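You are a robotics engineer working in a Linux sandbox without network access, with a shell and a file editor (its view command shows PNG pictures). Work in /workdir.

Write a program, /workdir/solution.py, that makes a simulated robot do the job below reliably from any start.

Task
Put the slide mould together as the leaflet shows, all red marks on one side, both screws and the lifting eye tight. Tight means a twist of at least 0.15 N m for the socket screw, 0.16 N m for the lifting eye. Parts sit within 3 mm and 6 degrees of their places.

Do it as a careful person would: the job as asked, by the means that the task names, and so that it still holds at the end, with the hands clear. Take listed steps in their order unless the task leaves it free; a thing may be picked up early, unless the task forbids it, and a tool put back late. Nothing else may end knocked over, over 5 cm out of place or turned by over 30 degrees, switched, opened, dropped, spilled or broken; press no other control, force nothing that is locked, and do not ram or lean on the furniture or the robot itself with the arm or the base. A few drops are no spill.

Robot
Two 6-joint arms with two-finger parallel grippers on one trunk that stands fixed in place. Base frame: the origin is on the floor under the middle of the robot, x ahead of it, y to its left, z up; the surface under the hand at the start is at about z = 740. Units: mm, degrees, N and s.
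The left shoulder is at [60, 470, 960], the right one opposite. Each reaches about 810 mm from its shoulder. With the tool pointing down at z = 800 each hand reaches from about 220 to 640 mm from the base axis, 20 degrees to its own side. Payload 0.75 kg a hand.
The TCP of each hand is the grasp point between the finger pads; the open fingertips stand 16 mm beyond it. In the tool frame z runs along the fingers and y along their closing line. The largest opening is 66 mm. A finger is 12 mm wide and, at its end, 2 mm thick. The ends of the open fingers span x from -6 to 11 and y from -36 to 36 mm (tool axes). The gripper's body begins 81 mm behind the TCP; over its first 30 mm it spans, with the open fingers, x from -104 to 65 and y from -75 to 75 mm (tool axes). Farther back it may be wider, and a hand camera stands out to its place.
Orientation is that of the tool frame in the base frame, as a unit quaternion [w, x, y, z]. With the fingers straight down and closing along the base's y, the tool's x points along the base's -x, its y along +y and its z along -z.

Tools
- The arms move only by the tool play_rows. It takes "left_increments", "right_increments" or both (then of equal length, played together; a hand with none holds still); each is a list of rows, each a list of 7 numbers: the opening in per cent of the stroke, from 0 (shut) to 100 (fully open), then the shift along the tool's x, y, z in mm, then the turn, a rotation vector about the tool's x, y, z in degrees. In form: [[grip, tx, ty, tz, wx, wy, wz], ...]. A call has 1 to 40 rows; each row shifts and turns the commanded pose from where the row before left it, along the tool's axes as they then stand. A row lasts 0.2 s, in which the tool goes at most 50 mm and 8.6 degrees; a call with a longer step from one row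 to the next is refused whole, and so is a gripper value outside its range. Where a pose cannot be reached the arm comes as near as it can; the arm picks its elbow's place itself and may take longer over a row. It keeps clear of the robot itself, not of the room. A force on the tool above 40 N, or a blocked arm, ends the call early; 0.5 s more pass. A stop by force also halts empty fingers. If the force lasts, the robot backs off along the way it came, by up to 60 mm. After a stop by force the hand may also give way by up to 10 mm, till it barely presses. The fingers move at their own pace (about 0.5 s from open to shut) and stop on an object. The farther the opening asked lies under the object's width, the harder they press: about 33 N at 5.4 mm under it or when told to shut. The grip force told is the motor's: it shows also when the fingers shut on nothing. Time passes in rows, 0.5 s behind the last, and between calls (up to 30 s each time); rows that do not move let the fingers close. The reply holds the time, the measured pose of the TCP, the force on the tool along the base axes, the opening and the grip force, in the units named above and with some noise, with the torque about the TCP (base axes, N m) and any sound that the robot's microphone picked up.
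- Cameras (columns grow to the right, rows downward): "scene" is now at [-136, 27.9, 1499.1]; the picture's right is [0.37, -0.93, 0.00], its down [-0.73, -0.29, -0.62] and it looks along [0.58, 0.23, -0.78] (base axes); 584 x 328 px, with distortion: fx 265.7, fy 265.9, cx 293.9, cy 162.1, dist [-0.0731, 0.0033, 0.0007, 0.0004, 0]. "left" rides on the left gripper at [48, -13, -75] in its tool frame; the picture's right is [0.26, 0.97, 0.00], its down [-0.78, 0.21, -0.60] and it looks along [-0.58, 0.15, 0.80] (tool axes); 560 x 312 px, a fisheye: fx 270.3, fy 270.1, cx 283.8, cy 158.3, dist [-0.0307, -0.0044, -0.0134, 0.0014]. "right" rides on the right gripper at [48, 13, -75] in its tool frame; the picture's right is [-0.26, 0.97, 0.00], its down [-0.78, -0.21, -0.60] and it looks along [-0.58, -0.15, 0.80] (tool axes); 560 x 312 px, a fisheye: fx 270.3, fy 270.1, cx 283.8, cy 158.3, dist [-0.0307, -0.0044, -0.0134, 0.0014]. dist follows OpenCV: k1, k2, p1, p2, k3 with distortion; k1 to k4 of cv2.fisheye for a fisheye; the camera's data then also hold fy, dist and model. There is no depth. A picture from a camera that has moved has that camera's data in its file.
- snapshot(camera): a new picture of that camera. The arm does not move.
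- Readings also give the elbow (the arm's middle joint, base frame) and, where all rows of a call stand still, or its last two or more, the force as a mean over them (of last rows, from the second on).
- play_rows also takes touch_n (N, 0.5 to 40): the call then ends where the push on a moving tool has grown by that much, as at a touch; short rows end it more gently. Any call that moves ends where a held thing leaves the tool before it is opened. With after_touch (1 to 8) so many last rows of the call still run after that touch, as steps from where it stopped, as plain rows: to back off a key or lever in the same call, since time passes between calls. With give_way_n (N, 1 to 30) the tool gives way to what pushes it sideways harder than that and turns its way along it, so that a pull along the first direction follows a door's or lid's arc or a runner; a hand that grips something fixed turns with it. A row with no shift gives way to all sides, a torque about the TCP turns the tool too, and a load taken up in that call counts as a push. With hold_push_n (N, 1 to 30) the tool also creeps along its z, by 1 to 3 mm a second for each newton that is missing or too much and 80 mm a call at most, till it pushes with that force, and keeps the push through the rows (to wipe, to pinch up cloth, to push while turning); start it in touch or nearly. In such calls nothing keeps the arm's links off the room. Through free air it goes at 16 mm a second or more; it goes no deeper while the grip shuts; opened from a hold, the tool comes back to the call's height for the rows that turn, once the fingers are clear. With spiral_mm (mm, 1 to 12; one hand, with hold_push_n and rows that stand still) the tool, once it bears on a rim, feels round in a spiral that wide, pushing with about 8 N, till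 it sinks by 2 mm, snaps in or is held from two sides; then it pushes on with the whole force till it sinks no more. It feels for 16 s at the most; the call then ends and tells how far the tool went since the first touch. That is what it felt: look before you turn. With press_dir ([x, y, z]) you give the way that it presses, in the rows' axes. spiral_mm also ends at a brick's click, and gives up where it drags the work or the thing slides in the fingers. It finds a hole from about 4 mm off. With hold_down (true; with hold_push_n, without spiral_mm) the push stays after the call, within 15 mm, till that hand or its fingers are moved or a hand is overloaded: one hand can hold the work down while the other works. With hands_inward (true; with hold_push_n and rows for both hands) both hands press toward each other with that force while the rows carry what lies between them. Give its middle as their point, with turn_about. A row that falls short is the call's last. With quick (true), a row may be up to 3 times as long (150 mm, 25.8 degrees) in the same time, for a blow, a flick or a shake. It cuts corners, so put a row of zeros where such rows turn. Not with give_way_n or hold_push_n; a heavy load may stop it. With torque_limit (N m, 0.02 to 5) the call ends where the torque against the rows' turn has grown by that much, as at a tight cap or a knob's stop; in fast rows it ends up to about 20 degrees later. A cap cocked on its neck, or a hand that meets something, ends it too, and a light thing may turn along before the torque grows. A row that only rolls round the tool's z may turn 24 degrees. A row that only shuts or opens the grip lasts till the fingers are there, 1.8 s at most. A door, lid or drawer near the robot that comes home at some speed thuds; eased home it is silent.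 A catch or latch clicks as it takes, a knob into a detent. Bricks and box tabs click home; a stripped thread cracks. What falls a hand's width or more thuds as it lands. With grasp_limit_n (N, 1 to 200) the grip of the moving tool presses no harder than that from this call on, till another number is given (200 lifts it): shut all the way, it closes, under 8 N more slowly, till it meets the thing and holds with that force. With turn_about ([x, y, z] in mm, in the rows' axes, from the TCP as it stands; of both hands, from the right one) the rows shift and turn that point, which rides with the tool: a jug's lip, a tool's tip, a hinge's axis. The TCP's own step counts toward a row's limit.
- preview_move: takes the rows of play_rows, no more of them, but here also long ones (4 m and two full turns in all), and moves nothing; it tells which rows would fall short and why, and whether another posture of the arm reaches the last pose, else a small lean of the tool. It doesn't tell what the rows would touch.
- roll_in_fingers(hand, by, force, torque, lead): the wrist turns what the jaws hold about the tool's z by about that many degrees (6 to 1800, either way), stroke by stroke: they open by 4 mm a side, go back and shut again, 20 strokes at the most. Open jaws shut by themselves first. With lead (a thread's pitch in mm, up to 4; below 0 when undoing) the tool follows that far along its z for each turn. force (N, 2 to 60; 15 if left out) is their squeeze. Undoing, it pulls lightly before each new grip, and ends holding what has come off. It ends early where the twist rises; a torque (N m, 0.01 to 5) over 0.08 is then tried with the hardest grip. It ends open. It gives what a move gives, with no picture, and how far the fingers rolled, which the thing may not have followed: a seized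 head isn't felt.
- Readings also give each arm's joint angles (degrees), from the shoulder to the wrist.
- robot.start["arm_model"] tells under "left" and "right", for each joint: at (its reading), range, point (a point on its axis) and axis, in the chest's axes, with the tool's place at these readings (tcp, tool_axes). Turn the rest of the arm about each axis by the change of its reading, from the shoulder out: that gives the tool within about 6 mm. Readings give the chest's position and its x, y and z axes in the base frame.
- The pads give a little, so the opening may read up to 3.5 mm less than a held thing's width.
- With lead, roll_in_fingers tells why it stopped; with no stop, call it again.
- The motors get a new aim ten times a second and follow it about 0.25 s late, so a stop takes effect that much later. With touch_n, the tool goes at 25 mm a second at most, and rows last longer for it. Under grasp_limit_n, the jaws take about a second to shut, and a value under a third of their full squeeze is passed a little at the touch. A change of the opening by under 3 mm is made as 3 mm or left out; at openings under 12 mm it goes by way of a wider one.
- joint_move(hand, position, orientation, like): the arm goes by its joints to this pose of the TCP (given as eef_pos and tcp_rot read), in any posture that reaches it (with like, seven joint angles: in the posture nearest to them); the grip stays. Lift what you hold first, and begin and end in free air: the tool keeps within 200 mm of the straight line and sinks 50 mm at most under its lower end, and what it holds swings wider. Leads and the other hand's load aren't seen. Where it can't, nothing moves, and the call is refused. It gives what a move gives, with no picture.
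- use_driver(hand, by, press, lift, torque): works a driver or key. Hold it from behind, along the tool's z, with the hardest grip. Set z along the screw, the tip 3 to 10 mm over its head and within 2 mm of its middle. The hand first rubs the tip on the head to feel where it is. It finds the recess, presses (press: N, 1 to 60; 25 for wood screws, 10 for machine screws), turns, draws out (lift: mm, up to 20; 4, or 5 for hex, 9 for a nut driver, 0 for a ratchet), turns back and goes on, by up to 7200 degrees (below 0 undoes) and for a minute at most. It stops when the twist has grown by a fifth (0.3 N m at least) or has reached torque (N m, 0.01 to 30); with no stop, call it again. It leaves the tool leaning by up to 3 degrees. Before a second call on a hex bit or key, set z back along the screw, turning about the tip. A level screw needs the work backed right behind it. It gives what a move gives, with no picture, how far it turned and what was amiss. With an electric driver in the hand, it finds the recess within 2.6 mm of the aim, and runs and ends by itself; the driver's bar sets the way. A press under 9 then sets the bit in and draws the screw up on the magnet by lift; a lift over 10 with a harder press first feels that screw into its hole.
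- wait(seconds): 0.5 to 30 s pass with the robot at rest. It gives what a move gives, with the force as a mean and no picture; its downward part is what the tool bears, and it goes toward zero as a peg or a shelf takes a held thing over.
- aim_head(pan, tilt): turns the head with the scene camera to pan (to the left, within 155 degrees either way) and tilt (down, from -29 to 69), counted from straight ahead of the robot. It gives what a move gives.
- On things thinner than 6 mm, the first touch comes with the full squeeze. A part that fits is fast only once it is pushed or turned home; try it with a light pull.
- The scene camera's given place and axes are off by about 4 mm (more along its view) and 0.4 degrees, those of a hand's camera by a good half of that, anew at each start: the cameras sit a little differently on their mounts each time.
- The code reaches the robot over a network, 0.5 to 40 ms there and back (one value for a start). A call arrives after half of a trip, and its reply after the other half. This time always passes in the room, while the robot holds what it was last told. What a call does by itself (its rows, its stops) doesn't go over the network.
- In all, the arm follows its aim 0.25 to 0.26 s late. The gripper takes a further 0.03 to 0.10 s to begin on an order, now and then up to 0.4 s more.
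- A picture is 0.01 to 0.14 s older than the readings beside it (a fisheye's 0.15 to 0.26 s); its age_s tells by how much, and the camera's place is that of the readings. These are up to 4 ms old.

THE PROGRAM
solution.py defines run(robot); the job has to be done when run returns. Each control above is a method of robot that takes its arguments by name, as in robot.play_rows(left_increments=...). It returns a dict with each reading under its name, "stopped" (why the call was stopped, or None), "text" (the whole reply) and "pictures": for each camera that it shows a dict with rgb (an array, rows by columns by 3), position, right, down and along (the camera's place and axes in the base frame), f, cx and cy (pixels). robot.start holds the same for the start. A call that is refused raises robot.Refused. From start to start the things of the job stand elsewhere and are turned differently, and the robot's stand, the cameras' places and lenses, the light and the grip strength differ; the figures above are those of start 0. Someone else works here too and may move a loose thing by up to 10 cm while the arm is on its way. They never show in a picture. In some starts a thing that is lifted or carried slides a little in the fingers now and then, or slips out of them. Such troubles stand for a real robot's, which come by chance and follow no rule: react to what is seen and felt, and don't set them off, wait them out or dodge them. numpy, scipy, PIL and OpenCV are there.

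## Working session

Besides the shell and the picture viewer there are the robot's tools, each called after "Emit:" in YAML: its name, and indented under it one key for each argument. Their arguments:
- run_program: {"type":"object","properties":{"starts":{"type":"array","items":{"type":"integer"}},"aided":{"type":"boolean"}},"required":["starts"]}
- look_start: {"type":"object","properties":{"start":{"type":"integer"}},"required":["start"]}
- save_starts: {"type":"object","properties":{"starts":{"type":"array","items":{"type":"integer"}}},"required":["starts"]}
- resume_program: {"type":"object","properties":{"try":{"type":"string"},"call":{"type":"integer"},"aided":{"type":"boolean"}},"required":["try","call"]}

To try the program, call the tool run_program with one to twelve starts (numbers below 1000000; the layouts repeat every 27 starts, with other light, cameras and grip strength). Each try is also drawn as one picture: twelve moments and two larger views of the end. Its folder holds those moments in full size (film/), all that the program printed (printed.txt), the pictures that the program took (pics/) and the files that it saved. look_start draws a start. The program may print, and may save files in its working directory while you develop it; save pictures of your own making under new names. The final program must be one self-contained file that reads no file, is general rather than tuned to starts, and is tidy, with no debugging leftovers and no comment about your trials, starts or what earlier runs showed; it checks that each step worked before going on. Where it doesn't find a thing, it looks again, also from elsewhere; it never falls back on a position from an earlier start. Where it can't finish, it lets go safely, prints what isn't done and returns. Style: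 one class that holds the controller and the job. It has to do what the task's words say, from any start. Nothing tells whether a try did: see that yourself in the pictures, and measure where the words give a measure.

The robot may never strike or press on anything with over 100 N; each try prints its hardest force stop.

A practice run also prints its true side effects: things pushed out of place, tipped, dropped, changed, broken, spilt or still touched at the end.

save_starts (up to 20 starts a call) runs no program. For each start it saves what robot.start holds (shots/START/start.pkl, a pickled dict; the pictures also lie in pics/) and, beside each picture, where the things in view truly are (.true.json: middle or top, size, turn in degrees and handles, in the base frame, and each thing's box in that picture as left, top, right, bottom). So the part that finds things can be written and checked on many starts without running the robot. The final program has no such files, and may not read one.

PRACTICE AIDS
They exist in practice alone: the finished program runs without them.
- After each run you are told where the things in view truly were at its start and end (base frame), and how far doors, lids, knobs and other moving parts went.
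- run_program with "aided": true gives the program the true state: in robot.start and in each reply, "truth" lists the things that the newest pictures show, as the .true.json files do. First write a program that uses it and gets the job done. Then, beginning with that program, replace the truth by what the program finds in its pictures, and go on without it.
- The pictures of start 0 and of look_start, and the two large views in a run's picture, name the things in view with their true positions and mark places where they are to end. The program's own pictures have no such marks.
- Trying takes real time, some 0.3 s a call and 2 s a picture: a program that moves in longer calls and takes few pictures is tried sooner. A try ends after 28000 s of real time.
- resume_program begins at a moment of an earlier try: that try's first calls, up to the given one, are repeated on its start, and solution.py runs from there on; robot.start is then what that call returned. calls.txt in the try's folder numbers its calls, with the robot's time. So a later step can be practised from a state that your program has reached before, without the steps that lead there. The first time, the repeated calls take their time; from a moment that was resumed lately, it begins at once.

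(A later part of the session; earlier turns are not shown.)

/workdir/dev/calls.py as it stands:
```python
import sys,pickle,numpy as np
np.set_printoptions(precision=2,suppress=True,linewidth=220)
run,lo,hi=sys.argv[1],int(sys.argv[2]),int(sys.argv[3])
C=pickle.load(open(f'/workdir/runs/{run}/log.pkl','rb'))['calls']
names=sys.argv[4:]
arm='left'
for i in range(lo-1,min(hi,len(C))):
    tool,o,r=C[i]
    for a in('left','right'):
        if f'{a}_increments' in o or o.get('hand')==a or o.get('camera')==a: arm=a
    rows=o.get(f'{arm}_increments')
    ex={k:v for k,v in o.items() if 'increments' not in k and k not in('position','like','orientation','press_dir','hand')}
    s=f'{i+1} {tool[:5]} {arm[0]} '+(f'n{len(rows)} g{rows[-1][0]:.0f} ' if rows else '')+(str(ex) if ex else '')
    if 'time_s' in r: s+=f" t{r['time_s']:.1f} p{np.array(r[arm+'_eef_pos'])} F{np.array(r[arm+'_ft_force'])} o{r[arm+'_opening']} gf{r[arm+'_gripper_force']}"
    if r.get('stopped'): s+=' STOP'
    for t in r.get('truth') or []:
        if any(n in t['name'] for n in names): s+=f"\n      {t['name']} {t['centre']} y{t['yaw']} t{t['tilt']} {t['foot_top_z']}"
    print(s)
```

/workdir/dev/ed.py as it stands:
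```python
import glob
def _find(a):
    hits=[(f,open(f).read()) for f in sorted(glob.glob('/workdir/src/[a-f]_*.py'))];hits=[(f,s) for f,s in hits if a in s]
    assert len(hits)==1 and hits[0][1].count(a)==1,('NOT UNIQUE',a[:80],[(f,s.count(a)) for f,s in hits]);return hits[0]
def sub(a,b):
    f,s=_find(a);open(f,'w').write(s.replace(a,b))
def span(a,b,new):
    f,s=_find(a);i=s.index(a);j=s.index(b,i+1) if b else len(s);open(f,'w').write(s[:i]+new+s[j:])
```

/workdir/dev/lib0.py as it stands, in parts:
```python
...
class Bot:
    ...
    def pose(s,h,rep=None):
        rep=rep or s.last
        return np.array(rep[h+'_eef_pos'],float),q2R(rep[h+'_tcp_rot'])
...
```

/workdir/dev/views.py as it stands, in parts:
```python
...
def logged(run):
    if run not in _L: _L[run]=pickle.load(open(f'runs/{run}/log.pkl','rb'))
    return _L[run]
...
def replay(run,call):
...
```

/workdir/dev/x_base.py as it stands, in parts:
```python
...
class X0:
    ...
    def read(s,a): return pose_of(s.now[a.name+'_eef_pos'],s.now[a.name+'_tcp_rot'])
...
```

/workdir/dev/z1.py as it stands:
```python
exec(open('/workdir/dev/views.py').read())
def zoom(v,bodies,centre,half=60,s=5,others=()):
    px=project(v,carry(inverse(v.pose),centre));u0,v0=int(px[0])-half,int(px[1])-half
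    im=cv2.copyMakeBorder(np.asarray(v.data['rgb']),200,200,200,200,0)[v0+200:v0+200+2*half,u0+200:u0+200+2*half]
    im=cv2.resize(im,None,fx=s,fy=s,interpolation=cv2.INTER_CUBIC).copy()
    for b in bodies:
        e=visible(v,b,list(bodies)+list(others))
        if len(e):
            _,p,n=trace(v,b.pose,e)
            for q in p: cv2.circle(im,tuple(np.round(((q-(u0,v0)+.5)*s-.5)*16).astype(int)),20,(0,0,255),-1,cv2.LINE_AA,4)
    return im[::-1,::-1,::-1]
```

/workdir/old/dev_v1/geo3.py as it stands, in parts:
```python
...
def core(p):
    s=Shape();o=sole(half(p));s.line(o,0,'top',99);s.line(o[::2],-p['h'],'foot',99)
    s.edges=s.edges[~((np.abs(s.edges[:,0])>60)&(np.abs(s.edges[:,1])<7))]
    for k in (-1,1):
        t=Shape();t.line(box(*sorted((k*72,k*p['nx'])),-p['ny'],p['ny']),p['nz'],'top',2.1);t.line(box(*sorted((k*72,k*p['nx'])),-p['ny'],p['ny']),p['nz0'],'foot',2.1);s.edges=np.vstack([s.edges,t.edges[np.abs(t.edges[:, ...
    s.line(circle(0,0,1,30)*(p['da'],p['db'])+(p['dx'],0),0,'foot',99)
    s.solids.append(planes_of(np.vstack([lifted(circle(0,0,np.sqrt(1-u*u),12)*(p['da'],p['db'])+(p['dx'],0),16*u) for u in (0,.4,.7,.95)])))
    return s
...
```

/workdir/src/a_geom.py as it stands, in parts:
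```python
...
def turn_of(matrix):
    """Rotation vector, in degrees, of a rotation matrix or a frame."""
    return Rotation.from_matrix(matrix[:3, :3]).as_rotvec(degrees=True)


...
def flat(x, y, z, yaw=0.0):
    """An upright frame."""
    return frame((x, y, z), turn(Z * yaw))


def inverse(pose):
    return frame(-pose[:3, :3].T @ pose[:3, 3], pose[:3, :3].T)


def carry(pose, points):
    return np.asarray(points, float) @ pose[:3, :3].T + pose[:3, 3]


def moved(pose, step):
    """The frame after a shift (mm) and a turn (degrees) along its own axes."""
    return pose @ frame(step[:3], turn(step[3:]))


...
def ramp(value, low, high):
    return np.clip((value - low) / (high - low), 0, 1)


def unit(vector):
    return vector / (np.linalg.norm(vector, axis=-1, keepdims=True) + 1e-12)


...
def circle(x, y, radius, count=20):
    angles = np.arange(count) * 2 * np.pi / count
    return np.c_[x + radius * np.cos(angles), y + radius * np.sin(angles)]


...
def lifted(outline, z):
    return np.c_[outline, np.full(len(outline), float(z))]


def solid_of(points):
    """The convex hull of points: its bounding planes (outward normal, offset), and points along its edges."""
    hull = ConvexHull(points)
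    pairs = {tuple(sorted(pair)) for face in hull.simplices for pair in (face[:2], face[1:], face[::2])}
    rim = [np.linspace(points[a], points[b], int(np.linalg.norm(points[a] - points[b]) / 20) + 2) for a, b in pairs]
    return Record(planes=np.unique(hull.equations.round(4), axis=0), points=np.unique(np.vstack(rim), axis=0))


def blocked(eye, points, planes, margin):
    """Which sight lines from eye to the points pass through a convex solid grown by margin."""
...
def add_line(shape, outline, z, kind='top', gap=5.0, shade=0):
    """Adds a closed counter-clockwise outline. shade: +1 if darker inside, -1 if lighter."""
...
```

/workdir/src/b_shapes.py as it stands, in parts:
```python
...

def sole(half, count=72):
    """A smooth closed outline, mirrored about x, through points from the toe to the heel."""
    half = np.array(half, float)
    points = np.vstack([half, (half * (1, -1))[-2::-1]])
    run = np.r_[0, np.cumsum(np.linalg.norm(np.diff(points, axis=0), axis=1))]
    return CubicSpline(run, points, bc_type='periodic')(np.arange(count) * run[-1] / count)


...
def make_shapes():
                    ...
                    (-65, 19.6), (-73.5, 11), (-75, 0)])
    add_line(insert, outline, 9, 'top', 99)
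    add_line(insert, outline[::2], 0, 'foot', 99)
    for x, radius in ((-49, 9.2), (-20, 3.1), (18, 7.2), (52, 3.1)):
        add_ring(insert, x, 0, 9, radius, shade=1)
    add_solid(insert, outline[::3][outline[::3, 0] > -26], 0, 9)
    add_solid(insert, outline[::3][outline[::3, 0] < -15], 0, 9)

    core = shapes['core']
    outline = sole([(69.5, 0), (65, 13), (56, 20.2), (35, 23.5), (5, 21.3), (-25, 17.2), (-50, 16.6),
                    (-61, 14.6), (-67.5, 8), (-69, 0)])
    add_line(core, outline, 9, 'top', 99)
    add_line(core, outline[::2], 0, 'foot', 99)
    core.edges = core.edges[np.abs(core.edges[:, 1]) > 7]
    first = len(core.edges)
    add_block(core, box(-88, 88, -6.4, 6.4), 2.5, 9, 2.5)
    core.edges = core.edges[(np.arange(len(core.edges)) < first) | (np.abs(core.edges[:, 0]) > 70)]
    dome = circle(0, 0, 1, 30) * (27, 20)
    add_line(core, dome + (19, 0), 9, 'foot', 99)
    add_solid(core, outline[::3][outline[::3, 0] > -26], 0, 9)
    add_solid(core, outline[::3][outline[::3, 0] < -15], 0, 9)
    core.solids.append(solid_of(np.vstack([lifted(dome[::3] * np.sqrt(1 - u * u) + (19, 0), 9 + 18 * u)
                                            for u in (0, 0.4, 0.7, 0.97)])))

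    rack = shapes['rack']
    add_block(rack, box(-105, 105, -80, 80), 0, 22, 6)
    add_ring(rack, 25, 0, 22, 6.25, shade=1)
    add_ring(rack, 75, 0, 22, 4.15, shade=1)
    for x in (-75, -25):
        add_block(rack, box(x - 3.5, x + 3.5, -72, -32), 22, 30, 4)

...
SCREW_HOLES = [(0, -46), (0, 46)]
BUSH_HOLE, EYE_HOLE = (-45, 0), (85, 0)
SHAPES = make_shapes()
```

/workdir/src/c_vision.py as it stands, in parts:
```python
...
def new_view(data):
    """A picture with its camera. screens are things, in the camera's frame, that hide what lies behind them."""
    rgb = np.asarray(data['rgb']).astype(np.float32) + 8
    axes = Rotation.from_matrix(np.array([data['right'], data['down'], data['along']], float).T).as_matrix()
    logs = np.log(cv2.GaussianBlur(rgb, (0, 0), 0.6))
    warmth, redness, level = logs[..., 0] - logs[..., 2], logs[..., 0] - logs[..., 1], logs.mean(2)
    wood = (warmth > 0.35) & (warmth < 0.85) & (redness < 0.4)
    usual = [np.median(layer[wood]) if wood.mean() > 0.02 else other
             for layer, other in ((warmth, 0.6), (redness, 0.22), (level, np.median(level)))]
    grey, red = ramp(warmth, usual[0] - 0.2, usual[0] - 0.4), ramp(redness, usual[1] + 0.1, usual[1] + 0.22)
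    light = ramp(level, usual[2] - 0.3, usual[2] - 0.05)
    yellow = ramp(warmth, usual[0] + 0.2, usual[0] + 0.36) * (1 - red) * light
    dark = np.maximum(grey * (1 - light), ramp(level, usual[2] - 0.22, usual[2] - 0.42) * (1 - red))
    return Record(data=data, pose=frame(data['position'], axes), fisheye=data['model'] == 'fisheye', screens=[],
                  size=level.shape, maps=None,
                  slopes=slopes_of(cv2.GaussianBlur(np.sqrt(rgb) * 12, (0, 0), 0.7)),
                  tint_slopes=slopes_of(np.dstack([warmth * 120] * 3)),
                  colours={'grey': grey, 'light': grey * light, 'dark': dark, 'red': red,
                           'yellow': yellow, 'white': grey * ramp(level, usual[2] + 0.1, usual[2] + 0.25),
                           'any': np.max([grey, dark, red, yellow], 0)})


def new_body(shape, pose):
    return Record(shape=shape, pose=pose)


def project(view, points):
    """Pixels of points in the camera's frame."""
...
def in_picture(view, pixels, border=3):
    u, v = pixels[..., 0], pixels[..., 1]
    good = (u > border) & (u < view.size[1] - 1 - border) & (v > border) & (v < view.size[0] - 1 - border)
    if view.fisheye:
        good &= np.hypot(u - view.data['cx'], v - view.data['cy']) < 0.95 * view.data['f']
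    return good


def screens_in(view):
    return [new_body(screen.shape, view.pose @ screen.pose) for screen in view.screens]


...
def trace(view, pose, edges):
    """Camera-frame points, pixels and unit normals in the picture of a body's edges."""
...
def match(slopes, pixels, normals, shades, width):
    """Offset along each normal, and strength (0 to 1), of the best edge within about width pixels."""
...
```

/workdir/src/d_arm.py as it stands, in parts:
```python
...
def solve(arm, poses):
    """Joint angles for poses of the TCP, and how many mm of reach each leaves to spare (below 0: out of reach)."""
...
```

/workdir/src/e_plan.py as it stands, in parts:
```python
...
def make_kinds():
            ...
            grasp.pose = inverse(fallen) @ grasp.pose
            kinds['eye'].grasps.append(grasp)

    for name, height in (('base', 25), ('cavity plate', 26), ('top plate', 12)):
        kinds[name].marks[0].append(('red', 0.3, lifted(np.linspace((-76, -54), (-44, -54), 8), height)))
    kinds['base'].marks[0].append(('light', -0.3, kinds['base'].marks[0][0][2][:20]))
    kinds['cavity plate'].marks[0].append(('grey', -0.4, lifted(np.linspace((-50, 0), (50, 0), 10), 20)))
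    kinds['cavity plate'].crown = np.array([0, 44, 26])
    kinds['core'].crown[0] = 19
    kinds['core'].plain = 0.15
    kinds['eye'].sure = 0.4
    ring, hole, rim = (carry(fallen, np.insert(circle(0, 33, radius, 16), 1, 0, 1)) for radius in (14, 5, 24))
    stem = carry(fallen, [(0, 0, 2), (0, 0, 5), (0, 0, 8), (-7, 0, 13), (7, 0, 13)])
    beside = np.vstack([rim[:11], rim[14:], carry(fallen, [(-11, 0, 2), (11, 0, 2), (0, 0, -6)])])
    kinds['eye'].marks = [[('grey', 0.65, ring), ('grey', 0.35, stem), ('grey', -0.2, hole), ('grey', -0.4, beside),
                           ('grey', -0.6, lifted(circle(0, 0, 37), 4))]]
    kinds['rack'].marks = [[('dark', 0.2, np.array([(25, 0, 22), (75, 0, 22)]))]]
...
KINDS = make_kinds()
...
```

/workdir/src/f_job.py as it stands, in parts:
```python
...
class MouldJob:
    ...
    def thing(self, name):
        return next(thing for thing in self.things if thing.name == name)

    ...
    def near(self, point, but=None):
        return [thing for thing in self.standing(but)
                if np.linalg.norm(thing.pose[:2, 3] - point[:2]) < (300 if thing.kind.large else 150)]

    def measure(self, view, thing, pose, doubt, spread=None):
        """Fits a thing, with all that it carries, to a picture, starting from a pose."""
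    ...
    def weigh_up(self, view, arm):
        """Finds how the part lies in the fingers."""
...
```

View /workdir/v/a.png

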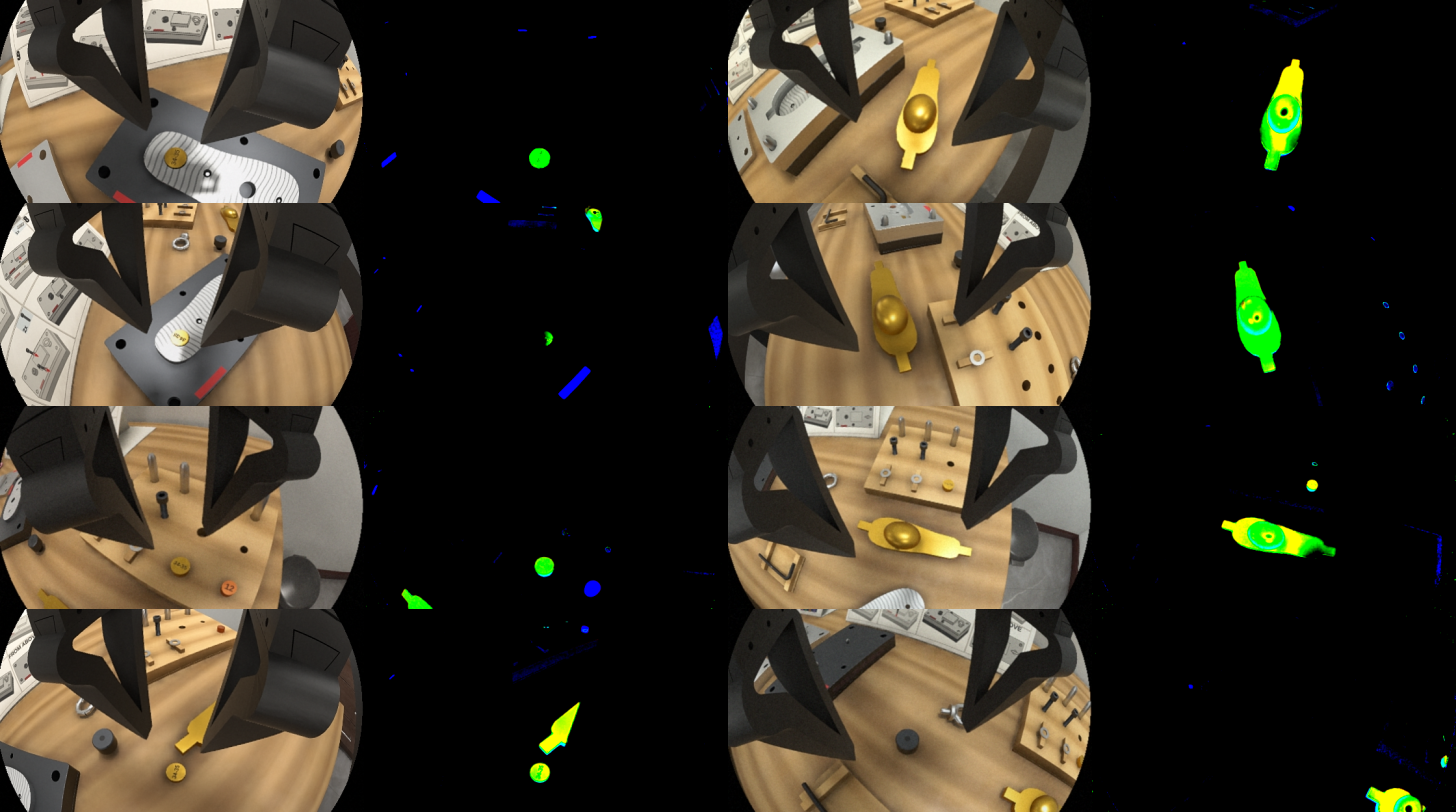

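```bash
cd /workdir; cp -r src old/src2; cat > /tmp/e.py <<'E'
exec(open('/workdir/dev/ed.py').read())
sub("""    yellow = ramp(warmth, usual[0] + 0.2, usual[0] + 0.36) * (1 - red) * light
""","""    yellow = ramp(warmth - usual[0] - 2 * (redness - usual[1]), 0.18, 0.38)
""")
sub("""                           'yellow': yellow, 'white': grey * ramp(level, usual[2] + 0.1, usual[2] + 0.25),
                           'any': np.max([grey, dark, red, yellow], 0)})""","""                           'yellow': yellow, 'any': np.max([grey, dark, red, yellow], 0)})""")
# core dome
sub("""    core = shapes['core']
    outline = sole(""","""    core = shapes['core']
    core.outline = dome_outline
    outline = sole(""")
sub("""def sole(half, count=72):""","""def dome_outline(eye, centre=(19, 0, 9), radii=(27, 20, 18)):
    \"\"\"The outline of the dome on the core.\"\"\"
    eye = (eye - centre) / radii
    across = unit(np.cross(eye, Z + 0.01 * Y))
    ring = circle(0, 0, np.sqrt(max(0.01, 1 - 1 / (eye @ eye))), 56) @ [across, np.cross(unit(eye), across)]
    points = (ring + eye / (eye @ eye)) * radii + centre
    return np.c_[points, unit(np.cross(eye, ring) * radii), np.zeros(len(ring))][points[:, 2] > 10]


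def sole(half, count=72):""")
E
python3 /tmp/e.py; grep -n "white" src/*.py; cat > /tmp/t.py <<'E'
exec(open('/workdir/dev/z1.py').read())
ims=[]
for run,call in (('030_start0',456),('030_start0',414),('030_start0',460),('030_start0',418)):
    s,v=replay(run,call);c=s.thing('core');f=s.measure(v,c,c.pose,5,(5,5,3,1,1,3))
    print(f.score,f.pose[:3,3],turn_of(f.pose),s.V['T']['core'][0]['centre'])
    ims.append(zoom(v,[new_body(c.shape,f.pose)],f.pose[:3,3],110,3))
cv2.imwrite('v/a.png',np.vstack([np.hstack(ims[:2]),np.hstack(ims[2:])]))
E
python3 /tmp/t.py
```

```text
0.748379688921492 [318.02   2.45 741.07] [  0.4   -0.02 121.01] [313.0, 2.0, 753.0]
0.6664219714799623 [ 387.45 -148.29  740.14] [ -0.11   0.02 -85.35] [383.0, -151.0, 753.0]
0.7661821931974423 [318.84   1.35 738.95] [  0.78  -0.55 121.09] [313.0, 2.0, 753.0]
0.6714035484593599 [ 387.64 -147.8   741.08] [ -0.58  -0.25 -85.51] [383.0, -151.0, 753.0]
```

View /workdir/v/a.png

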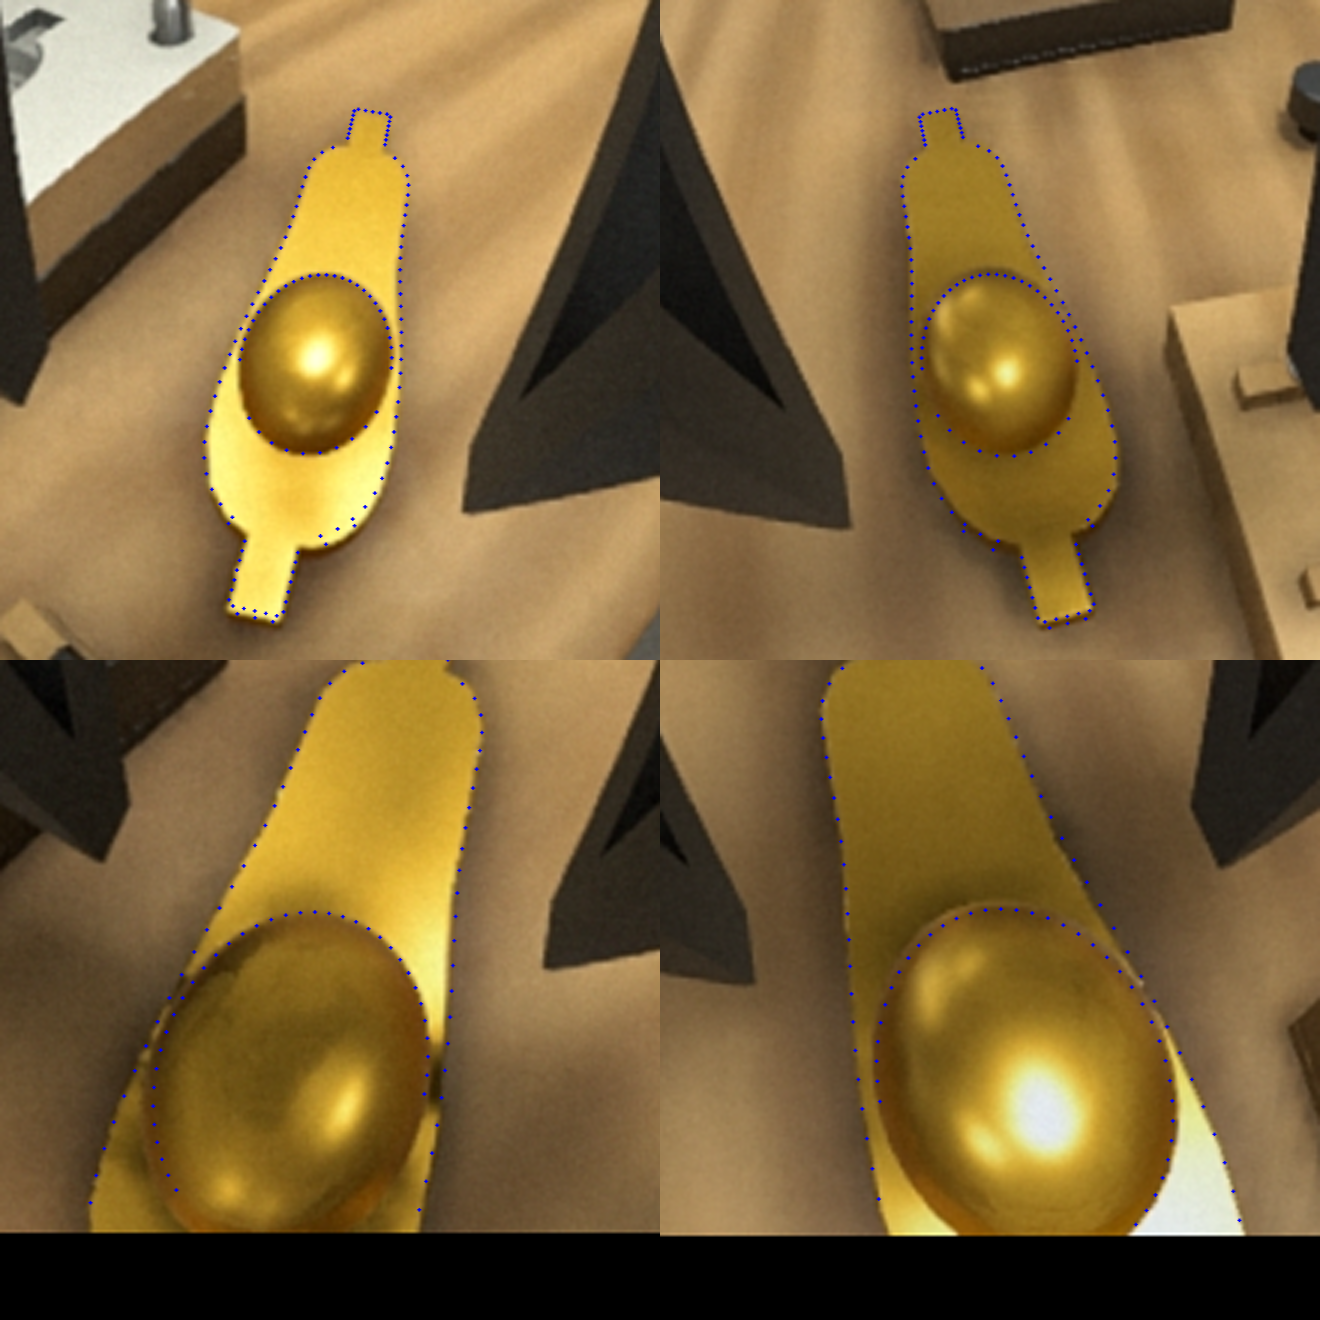

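```bash
cd /workdir; cat > /tmp/t.py <<'E'
exec(open('/workdir/dev/z1.py').read())
ims=[]
for run,call in (('030_start0',456),('030_start0',435),('030_start0',414),('030_start0',460),('030_start0',418)):
    s,v=replay(run,call);c=s.thing('core');T=s.V['T']['core'][0]['centre']
    for sp,d in (((5,5,1.5,.3,.3,3),5),((5,5,10,3,3,3),5),((5,5,10,3,3,3),10)):
        f=s.measure(v,c,c.pose,d,sp)
        print(call,'%.2f'%f.score,(f.pose[:3,3]-[T[0],T[1],740]).round(1),(f.pose[:3,2]*57).round(1))
    ims.append(zoom(v,[new_body(c.shape,f.pose)],f.pose[:3,3],110,3))
    b=s.base;f=s.measure(v,b,b.pose,5,(5,5,10,3,3,3));print('   base',f.score,sum(f.seen),(f.pose[:3,3]-[425,85,740]).round(1),(f.pose[:3,2]*57).round(1))
cv2.imwrite('v/a.png',np.vstack([np.hstack(ims[:2]),np.hstack(ims[2:4])]))
E
python3 /tmp/t.py; grep "mount\|zeros\|misfit" runs/030_start0/out.txt
```

```text
456 0.74 [5.2 0.2 0.4] [ 0. -0. 57.]
456 0.77 [4.6 0.8 1.8] [ 1.4 -0.3 57. ]
456 0.77 [4.6 0.8 1.8] [ 1.4 -0.3 57. ]
   base 0.822589646382179 387 [3.7 3.2 1.1] [ 0.3 -0.3 57. ]
435 0.72 [5.  0.2 0.2] [ 0. -0. 57.]
435 0.75 [4.3 0.8 1.7] [ 1.6 -0.5 57. ]
435 0.75 [4.3 0.8 1.7] [ 1.6 -0.5 57. ]
   base 0.7742845557488228 389 [2.5 2.7 0.9] [-0.1 -0.1 57. ]
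414 0.67 [ 4.5  2.8 -0. ] [ 0. -0. 57.]
414 0.67 [4.3 2.4 0.8] [ 1.2  0.5 57. ]
414 0.67 [4.3 2.5 0.8] [ 1.1  0.5 57. ]
   base 0.7230782300479224 398 [2.6 2.2 0.4] [-0.5 -0.2 57. ]
460 0.71 [ 5.8 -0.7 -0.9] [ 0.1 -0.1 57. ]
460 0.77 [ 5.8 -0.6 -1. ] [ 0.2 -0.9 57. ]
460 0.77 [ 5.8 -0.6 -0.9] [ 0.3 -0.9 57. ]
   base 0.8160597504556402 154 [3.5 3.2 0.7] [ 0.3  0.  57. ]
418 0.61 [4.7 2.9 0.8] [ 0.  0. 57.]
418 0.73 [4.3 3.  1.6] [ 2.9  1.3 56.9]
418 0.73 [4.3 3.  1.6] [ 3.   1.3 56.9]
   base 0.8875636359092267 109 [1.7 2.6 3.4] [ 0.1 -1.4 57. ]
8 mount left 0.87 [-1.02 -1.16 -4.52 -0.07  0.08  0.16]
11 mount left 0.96 [-1.53 -1.05 -4.22 -0.06  0.1   0.17]
14 mount left 0.93 [-0.76 -0.84 -4.04 -0.05  0.05  0.04]
17 mount left 0.94 [-2.04 -0.41 -3.82  0.03  0.15  0.23]
20 mount left 0.92 [-1.41 -0.92 -4.04 -0.    0.11  0.2 ]
23 mount left 0.91 [-0.98 -1.4  -4.26 -0.04  0.05  0.1 ]
28 mount right 0.87 [-0.94 -0.46  3.19 -0.09  0.06  0.43]
32 mount right 0.93 [-1.3  -0.98  2.97 -0.12  0.08  0.36]
35 mount right 0.91 [-0.23 -0.3   3.7  -0.05  0.11  0.5 ]
38 mount right 0.91 [-0.45 -1.84  2.43 -0.07  0.02  0.35]
41 mount right 0.94 [-0.8  -1.53  3.01 -0.12  0.    0.41]
44 mount right 0.91 [-0.64 -1.26  2.54 -0.12  0.01  0.4 ]
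47 misfits [0.69 0.94 0.58 0.4  0.14 0.22 0.42 0.45 0.16 0.67 0.5  0.3 ]
47 zeros left [ 1.02 -0.02 -0.21 -3.28 -0.09  0.43] [ 2.44 -0.01 -0.28  0.12  0.06  0.  ]
47 zeros right [ 0.99  0.08 -0.14 -2.4  -0.67 -4.34] [ 1.92  2.16  0.28 -0.1  -0.03  0.  ]
```

```bash
cd /workdir; cat > /tmp/t.py <<'E'
exec(open('/workdir/dev/z1.py').read())
ims=[]
for run,call,d in (('030_start0',456,(3.3,3.1)),('030_start0',414,(2.6,2.2))):
    s,v=replay(run,call);c=s.thing('core');T=s.V['T']['core'][0];print(T)
    P=flat(T['centre'][0]+d[0],T['centre'][1]+d[1],740,T['yaw'])
    ims.append(zoom(v,[new_body(c.shape,P)],P[:3,3],110,3))
    print(v.pose[:3,3],v.data['f'],v.data['dist'])
cv2.imwrite('v/a.png',np.hstack(ims[:2]))
E
python3 /tmp/t.py;  python3 dev/calls.py 030_start0 428 435 core | cut -c1-330; python3 dev/calls.py 030_start0 450 460 core | cut -c1-330 | grep core
```

```text
{'name': 'last core', 'centre': [313.0, 2.0, 753.0], 'size': [176.0, 47.0, 27.0], 'yaw': 121.0, 'tilt': 0, 'foot_top_z': [740.0, 767.0]}
[238.59 110.79 932.14] 270.3 [-0.03 -0.   -0.01  0.  ]
{'name': 'last core', 'centre': [383.0, -151.0, 753.0], 'size': [176.0, 47.0, 27.0], 'yaw': -86.0, 'tilt': 0, 'foot_top_z': [740.0, 767.0]}
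[ 388.09 -282.12  925.87] 270.3 [-0.03 -0.   -0.01  0.  ]
428 play_ r n3 g0  t694.9 p[319.3  -9.9 759.4] F[-5.1 -7.7  6.2] o42.3 gf32.8
      last core [315.0, -2.0, 753.0] y120.0 t0 [740.0, 767.0]
429 play_ r n3 g89  t696.2 p[319.9  -9.9 757.7] F[-2.9 -5.5  5.3] o59.7 gf1.5
      last core [315.0, -2.0, 753.0] y120.0 t0 [740.0, 767.0]
430 play_ r n3 g89  t697.3 p[319.5 -11.  768.5] F[-0.3  1.5 -4. ] o59.3 gf0.0
      last core [315.0, -2.0, 753.0] y120.0 t0 [740.0, 767.0]
431 play_ r n5 g89  t698.8 p[321.4  -7.8 806.3] F[ 0.   0.5 -3.8] o59.3 gf0.0
      last core [315.0, -2.0, 753.0] y120.0 t0 [740.0, 767.0]
432 play_ r n30 g89  t705.5 p[ 248.5 -597.2 1050.5] F[ 3.8 -2.9  1.1] o59.3 gf0.1
      last core [315.0, -2.0, 753.0] y120.0 t0 [740.0, 767.0]
433 play_ l n28 g89  t711.8 p[271.9  74.1 854.5] F[-2.7  6.4  0.8] o59.0 gf0.0
      last core [315.0, -2.0, 753.0] y120.0 t0 [740.0, 767.0]
434 wait l {'seconds': 0.5} t712.8 p[271.8  72.3 854.7] F[-3.   5.6 -0.5] o59.0 gf0.0
      last core [315.0, -2.0, 753.0] y120.0 t0 [740.0, 767.0]
435 snaps l {'camera': 'left'}
      last core [315.0, -2.0, 753.0] y120.0 t0 [740.0, 767.0]
      last core [313.0, 2.0, 754.0] y121.0 t1 [740.0, 767.0]
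      last core [313.0, 2.0, 753.0] y121.0 t0 [740.0, 767.0]
      last core [313.0, 2.0, 753.0] y121.0 t0 [740.0, 767.0]
      last core [313.0, 2.0, 753.0] y121.0 t0 [740.0, 767.0]
      last core [313.0, 2.0, 753.0] y121.0 t0 [740.0, 767.0]
      last core [313.0, 2.0, 753.0] y121.0 t0 [740.0, 767.0]
      last core [313.0, 2.0, 753.0] y121.0 t0 [740.0, 767.0]
      last core [313.0, 2.0, 753.0] y121.0 t0 [740.0, 767.0]
      last core [313.0, 2.0, 753.0] y121.0 t0 [740.0, 767.0]
      last core [313.0, 2.0, 753.0] y121.0 t0 [740.0, 767.0]
      last core [313.0, 2.0, 753.0] y121.0 t0 [740.0, 767.0]
```

View /workdir/v/a.png

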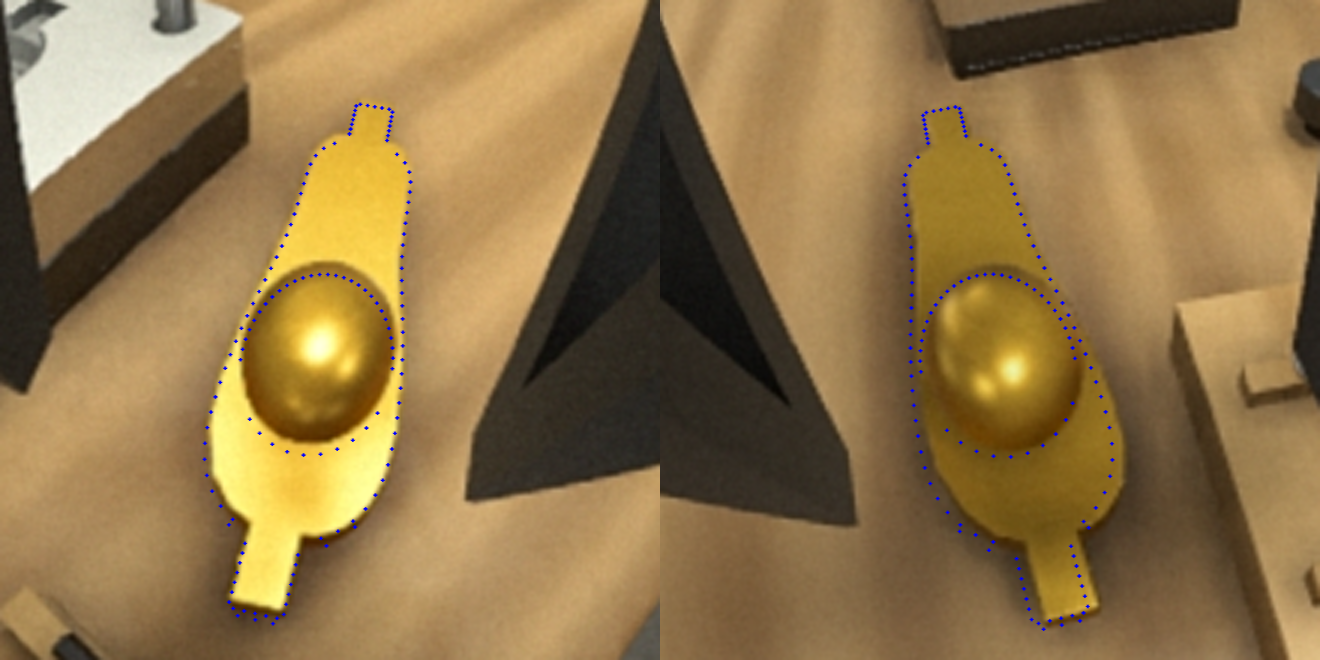

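```bash
cd /workdir; cat > dev/b_core.py <<'E'
exec(open('/workdir/dev/z1.py').read())
np.set_printoptions(precision=2,suppress=True,linewidth=200)
V=[]
for run in sorted(r[5:] for r in glob.glob('runs/02[89]_*')+glob.glob('runs/030_*')):
    try: L=logged(run)
    except Exception: continue
    n=0
    for w in L['views']:
        P=dict((t[0],t[1]) for t in w['things']).get('core')
        if P is None or w['call']<48 or P[2,3]>745 or 'core' not in w['T'] : continue
        cam=w['tool']@w['mount'];loc=carry(inverse(cam),P[:3,3])
        if np.linalg.norm(loc)>270 or abs(loc[0])>loc[2]*.6 or abs(loc[1])>loc[2]*.45: continue
        if n>=8: break
        s,v=replay(run,w['call']);c=s.thing('core');f=s.measure(v,c,P,5,(5,5,1.5,.4,.4,3))
        if f.score>.6 and f.seen[0]>70: V.append((run,w['call'],v,f.pose,s.near(P[:3,3],c)));n+=1
print(len(V))
HALF=np.array([(69.5, 0), (65, 13), (56, 20.2), (35, 23.5), (5, 21.3), (-25, 17.2), (-50, 16.6),(-61, 14.6), (-67.5, 8), (-69, 0)])
names='top tabtop tabw cx cz rx ry rz'.split()
p0=np.r_[9,9,6.4,19,9,27,20,18,np.zeros(10)]
NRM=unit(np.array([(1,0),(.8,.6),(.4,.9),(0,1),(0,1),(0,1),(0,1),(-.5,.85),(-.9,.4),(-1,0)]))
def model(p,eye):
    top,tt,tw,cx,cz,rx,ry,rz=p[:8]
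    o=sole(HALF+NRM*p[8:,None]);a=lifted(o,top);ta=unit(np.roll(a,-1,0)-np.roll(a,1,0));k=np.abs(sole(HALF)[:,1])>7.5
    R=[np.c_[a,ta][k]]
    for s in(-1,1):
        R.append(np.array([(s*88,y*tw,tt,0,1,0) for y in(-.7,-.35,0,.35,.7)]+[(s*x,y*tw,tt,1,0,0) for x in(73,76,79,82,85) for y in(-1,1)]))
    c=np.array([cx,0,cz]);r=np.array([rx,ry,rz]);e=(eye-c)/r;ac=unit(np.cross(e,Z+.01*Y))
    ring=circle(0,0,np.sqrt(1-1/(e@e)),56)@[ac,np.cross(unit(e),ac)]
    R.append(np.c_[(ring+e/(e@e))*r+c,unit(np.cross(e,ring)*r)])
    ci=circle(0,0,1,30);sh=np.sqrt(1-min(.9,((top-cz)/rz)**2))
    R.append(np.c_[lifted(ci*(rx,ry)*sh+(cx,0),top),unit(np.c_[-ci[:,1]*rx,ci[:,0]*ry,0*ci[:,0]])])
    return np.vstack(R)
p=p0.copy();poses=[v[3] for v in V];st=np.zeros((len(V),6))
for it,wd in enumerate((2.5,2,1.5,1.2,1,1,.8,.8)):
    n=len(p)+6*len(V);A=np.zeros((n,n));b=np.zeros(n);res=[]
    for i,(run,call,v,P0,others) in enumerate(V):
        P=moved(P0,st[i]);eye=carry(inverse(P),v.pose[:3,3]);E=model(p,eye)
        px=project(v,carry(inverse(v.pose)@P,E[:,:3]));g=in_picture(v,px);W=carry(P,E[:,:3])
        for o in list(others)+screens_in(v):
            for so in o.shape.solids: g&=~blocked(carry(inverse(o.pose),v.pose[:3,3]),carry(inverse(o.pose),W),so.planes,1)
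        g[-86:-30]&=E[-86:-30,2]>p[0]+1
        c=np.array([p[3],0,p[4]]);r=p[5:8];q=(E[:,:3]-c)/r;d=unit((eye-c)/r-q);tt=np.clip(-(q*d).sum(1),0,None);hid=np.linalg.norm(q+d*tt[:,None],axis=1)<1.04
        hid[-86:-30]=False;hid[-30:]=(q[-30:]*d[-30:]).sum(1)<.15;g&=~hid
        E=E[g];_,px,nm=trace(v,P,E);off,s_=match(v.slopes,px,nm,np.zeros(len(E)),wd);w=s_/(1+(off/(.7*wd))**2)**2
        f=lambda pp,ss:((project(v,carry(inverse(v.pose)@moved(P0,ss),model(pp,eye)[g,:3]))-px)*nm).sum(1)
        J=np.array([f(p+.02*e,st[i])/.02 for e in np.eye(len(p))]+[f(p,st[i]+.02*e)/.02 for e in np.eye(6)]).T
        ix=np.r_[:len(p),len(p)+6*i:len(p)+6*i+6];A[np.ix_(ix,ix)]+=J.T@(J*w[:,None]);b[ix]+=J.T@(w*off);res.append(np.average(off**2,weights=w))
    pr=np.r_[1/np.full(len(p),5.)**2,np.tile(1/np.array([5,5,1.5,.5,.5,3])**2,len(V))]
    d=np.linalg.solve(A+np.diag(pr),b-pr*np.r_[p-p0,st.ravel()]);p+=d[:len(p)];st+=d[len(p):].reshape(-1,6)
    print(np.sqrt(np.mean(res)).round(3),p)
print((HALF+NRM*p[8:,None]).round(1).tolist());print(st.mean(0),st.std(0))
E
python3 dev/b_core.py
```

```text
38
0.569 [ 8.91  8.79  6.3  18.37 13.   26.56 19.82 13.11  0.13 -0.14 -0.31  0.04 -0.01 -0.01 -0.3  -0.01  0.45 -2.89]
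0.478 [ 8.87  8.76  6.29 18.19 12.42 26.98 20.08 14.06  0.31 -0.19 -0.47  0.04 -0.    0.   -0.32 -0.05  0.51 -4.17]
0.359 [ 8.86  8.77  6.28 18.17 12.34 27.05 20.13 14.31  0.72 -0.32 -0.62  0.01  0.01  0.01 -0.33 -0.04  0.62 -3.81]
0.309 [ 8.85  8.8   6.28 18.18 12.34 27.06 20.13 14.47  1.21 -0.45 -0.77 -0.02  0.03  0.03 -0.33 -0.03  0.63 -3.65]
0.272 [ 8.83  8.83  6.28 18.19 12.35 27.07 20.12 14.62  1.61 -0.54 -0.92 -0.06  0.05  0.05 -0.34 -0.02  0.64 -3.48]
0.263 [ 8.82  8.85  6.28 18.2  12.36 27.08 20.1  14.75  1.75 -0.58 -1.04 -0.09  0.06  0.07 -0.34 -0.01  0.63 -3.45]
0.229 [ 8.83  8.88  6.28 18.2  12.39 27.09 20.09 14.85  1.8  -0.6  -1.12 -0.13  0.07  0.08 -0.34 -0.    0.64 -3.15]
0.226 [ 8.83  8.89  6.28 18.2  12.4  27.11 20.08 14.92  1.79 -0.6  -1.18 -0.15  0.08  0.1  -0.35  0.01  0.65 -2.92]
[[71.3, 0.0], [64.5, 12.6], [55.5, 19.1], [35.0, 23.4], [5.0, 21.4], [-25.0, 17.3], [-50.0, 16.3], [-61.0, 14.6], [-68.1, 8.3], [-66.1, 0.0]]
[ 0.44 -0.03  0.01 -0.01 -0.01  0.05] [0.52 0.25 0.33 0.05 0.07 0.19]
```

```bash
cd /workdir; cat > /tmp/e.py <<'E'
exec(open('/workdir/dev/ed.py').read())
span("def dome_outline(","def sole(half",'''def dome_outline(eye):
    """The outline of the dome on the core."""
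    eye = (eye - DOME) / DOME_RADII
    across = unit(np.cross(eye, Z + 0.01 * Y))
    ring = circle(0, 0, np.sqrt(max(0.01, 1 - 1 / (eye @ eye))), 56) @ [across, np.cross(unit(eye), across)]
    points = (ring + eye / (eye @ eye)) * DOME_RADII + DOME
    return np.c_[points, unit(np.cross(eye, ring) * DOME_RADII), np.zeros(len(ring))][points[:, 2] > 9]


''')
sub("""    outline = sole([(69.5, 0), (65, 13), (56, 20.2), (35, 23.5), (5, 21.3), (-25, 17.2), (-50, 16.6),
                    (-61, 14.6), (-67.5, 8), (-69, 0)])""","""    outline = sole([(71.3, 0), (64.5, 12.6), (55.5, 19.1), (35, 23.4), (5, 21.4), (-25, 17.3), (-50, 16.3),
                    (-61, 14.6), (-68.1, 8.3), (-66.1, 0)])""")
sub("""    dome = circle(0, 0, 1, 30) * (27, 20)
    add_line(core, dome + (19, 0), 9, 'foot', 99)
""","")
sub("""    core.solids.append(solid_of(np.vstack([lifted(dome[::3] * np.sqrt(1 - u * u) + (19, 0), 9 + 18 * u)
                                            for u in (0, 0.4, 0.7, 0.97)])))""","""    ball = np.vstack([lifted(circle(0, 0, np.sqrt(1 - u * u), 10), u) for u in (-0.2, 0.3, 0.7, 0.98)])
    core.solids.append(solid_of(ball * DOME_RADII + DOME))""")
sub("""BUSH_HOLE, EYE_HOLE = (-45, 0), (85, 0)
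""","""BUSH_HOLE, EYE_HOLE = (-45, 0), (85, 0)
DOME, DOME_RADII = np.array([18.2, 0, 12.3]), np.array([27.1, 20.1, 14.9])
""")
sub("kinds['core'].crown[0] = 19","kinds['core'].crown[0] = DOME[0]")
E
python3 /tmp/e.py; cat > /tmp/t.py <<'E'
exec(open('/workdir/dev/z1.py').read())
np.set_printoptions(precision=2,suppress=True,linewidth=200)
ims=[]
for run,call in (('030_start0',456),('030_start0',435),('030_start0',414),('030_start0',460),('030_start0',418)):
    s,v=replay(run,call);c=s.thing('core');T=s.V['T']['core'][0]['centre']
    for sp,d in (((5,5,1.5,.3,.3,3),5),((5,5,10,3,3,3),5)):
        f=s.measure(v,c,c.pose,d,sp)
        print(call,'%.2f'%f.score,(f.pose[:3,3]-[T[0],T[1],740]).round(1),(f.pose[:3,2]*57).round(1))
for call in (424,445,466,469):
    s,v=replay('030_start0',call);a=s.arm;a.grasp=KINDS['core'].grasps[13];T=s.V['T']['core'][0]
    s.weigh_up(v,a);P=s.V['tool']@a.hold;print(call,carry(P,KINDS['core'].middle)-T['centre'],P[:3,2]*57,T['tilt'])
E
python3 /tmp/t.py; sed -n '/^def marks_of/,$p' src/c_vision.py | head -3; grep -n "marks_of\|\.inner" src/*.py; cat dev/e2.py
```

```text
456 0.86 [ 4.6  1.3 -0.1] [-0.1  0.1 57. ]
456 0.86 [ 4.9  1.  -0.6] [-0.8  0.1 57. ]
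435 0.85 [ 4.3  1.3 -0. ] [-0.  0. 57.]
435 0.85 [ 4.5  1.2 -0.3] [-0.6 -0.1 57. ]
414 0.73 [4.4 2.6 0.3] [ 0. -0. 57.]
414 0.74 [4.3 2.5 0.3] [ 0.9  0.1 57. ]
460 0.80 [4.3 1.4 0.1] [-0.  -0.1 57. ]
460 0.82 [ 4.7  1.4 -0.4] [-1.7 -0.9 57. ]
418 0.77 [4.7 2.8 0.8] [ 0.   0.1 57. ]
418 0.77 [4.4 2.7 1.2] [ 1.4  0.7 57. ]
424 [4.4  2.76 1.21] [ 0.5   0.47 57.  ] 0
445 [4.27 1.61 1.02] [-1.43 -0.83 56.98] 0
466 [3.96 0.67 0.37] [-1.41 -0.93 56.97] 0
469 [3.65 0.64 0.03] [-1.74  0.02 56.97] 1
def marks_of(shape, colour, rest):
    """Points within a resting shape, which should show its colour, and beside it, which should show the table."""
    def within(cloud):
src/c_vision.py:203:def marks_of(shape, colour, rest):
src/e_plan.py:79:                             mass=mass, marks=[marks_of(shape, colour, rest) for rest in rests],
src/e_plan.py:80:                             inner=marks_of(shape, colour, np.eye(4))[0][2], points=points,
src/f_job.py:30:    return sample(view, view.colours[kind.colour], carry(pose, kind.inner)[None]).mean()
exec(open('/workdir/dev/views.py').read())
ims=[]
for run,call,p in (('028_start0',58,(650,-335)),('028_start0',61,(650,-335)),('028_start13',58,(641,-106)),('028_start2',61,(383,-235)),('028_start5',58,(504,44))):
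    s,v=replay(run,call);e=s.thing('eye');G=s.guesses(v,e,square(p,35),4)
    print(run,' '.join('(%d,%d %d e%d c%d)'%(*middle_of(e,g.pose)[:2],yaw_of(g.pose),g.score*100,g.colour*100) for g in G))
    ims.append(draw(v,[new_body(e.shape,G[0].pose)],3,crop=(middle_of(e,G[0].pose),90,90),tinted=True))
sheet(ims,5)
s=MouldJob(_R());s.calibrated=True;s.offside=np.zeros((len(MAP_X),len(MAP_Y)),bool);e=s.thing('eye')
for i in range(27):
    S,H=survey(i);t=TRUTH[i]['eye'][0];out='%d'%i
    for v in H:
        c=np.r_[t['centre'][:2],748];px=project(v,carry(inverse(v.pose),c))
        if in_picture(v,px,30) and np.linalg.norm(v.pose[:3,3]-c)<330:
            G=s.guesses(v,e,square(c,45),4);g=G[0];out+=' [d%d y%d e%d c%d | e%d]'%(np.linalg.norm(middle_of(e,g.pose)[:2]-c[:2]),wrap(yaw_of(g.pose)-t['yaw']),g.score*100,g.colour*100,G[1].score*100)
    print(out)
```

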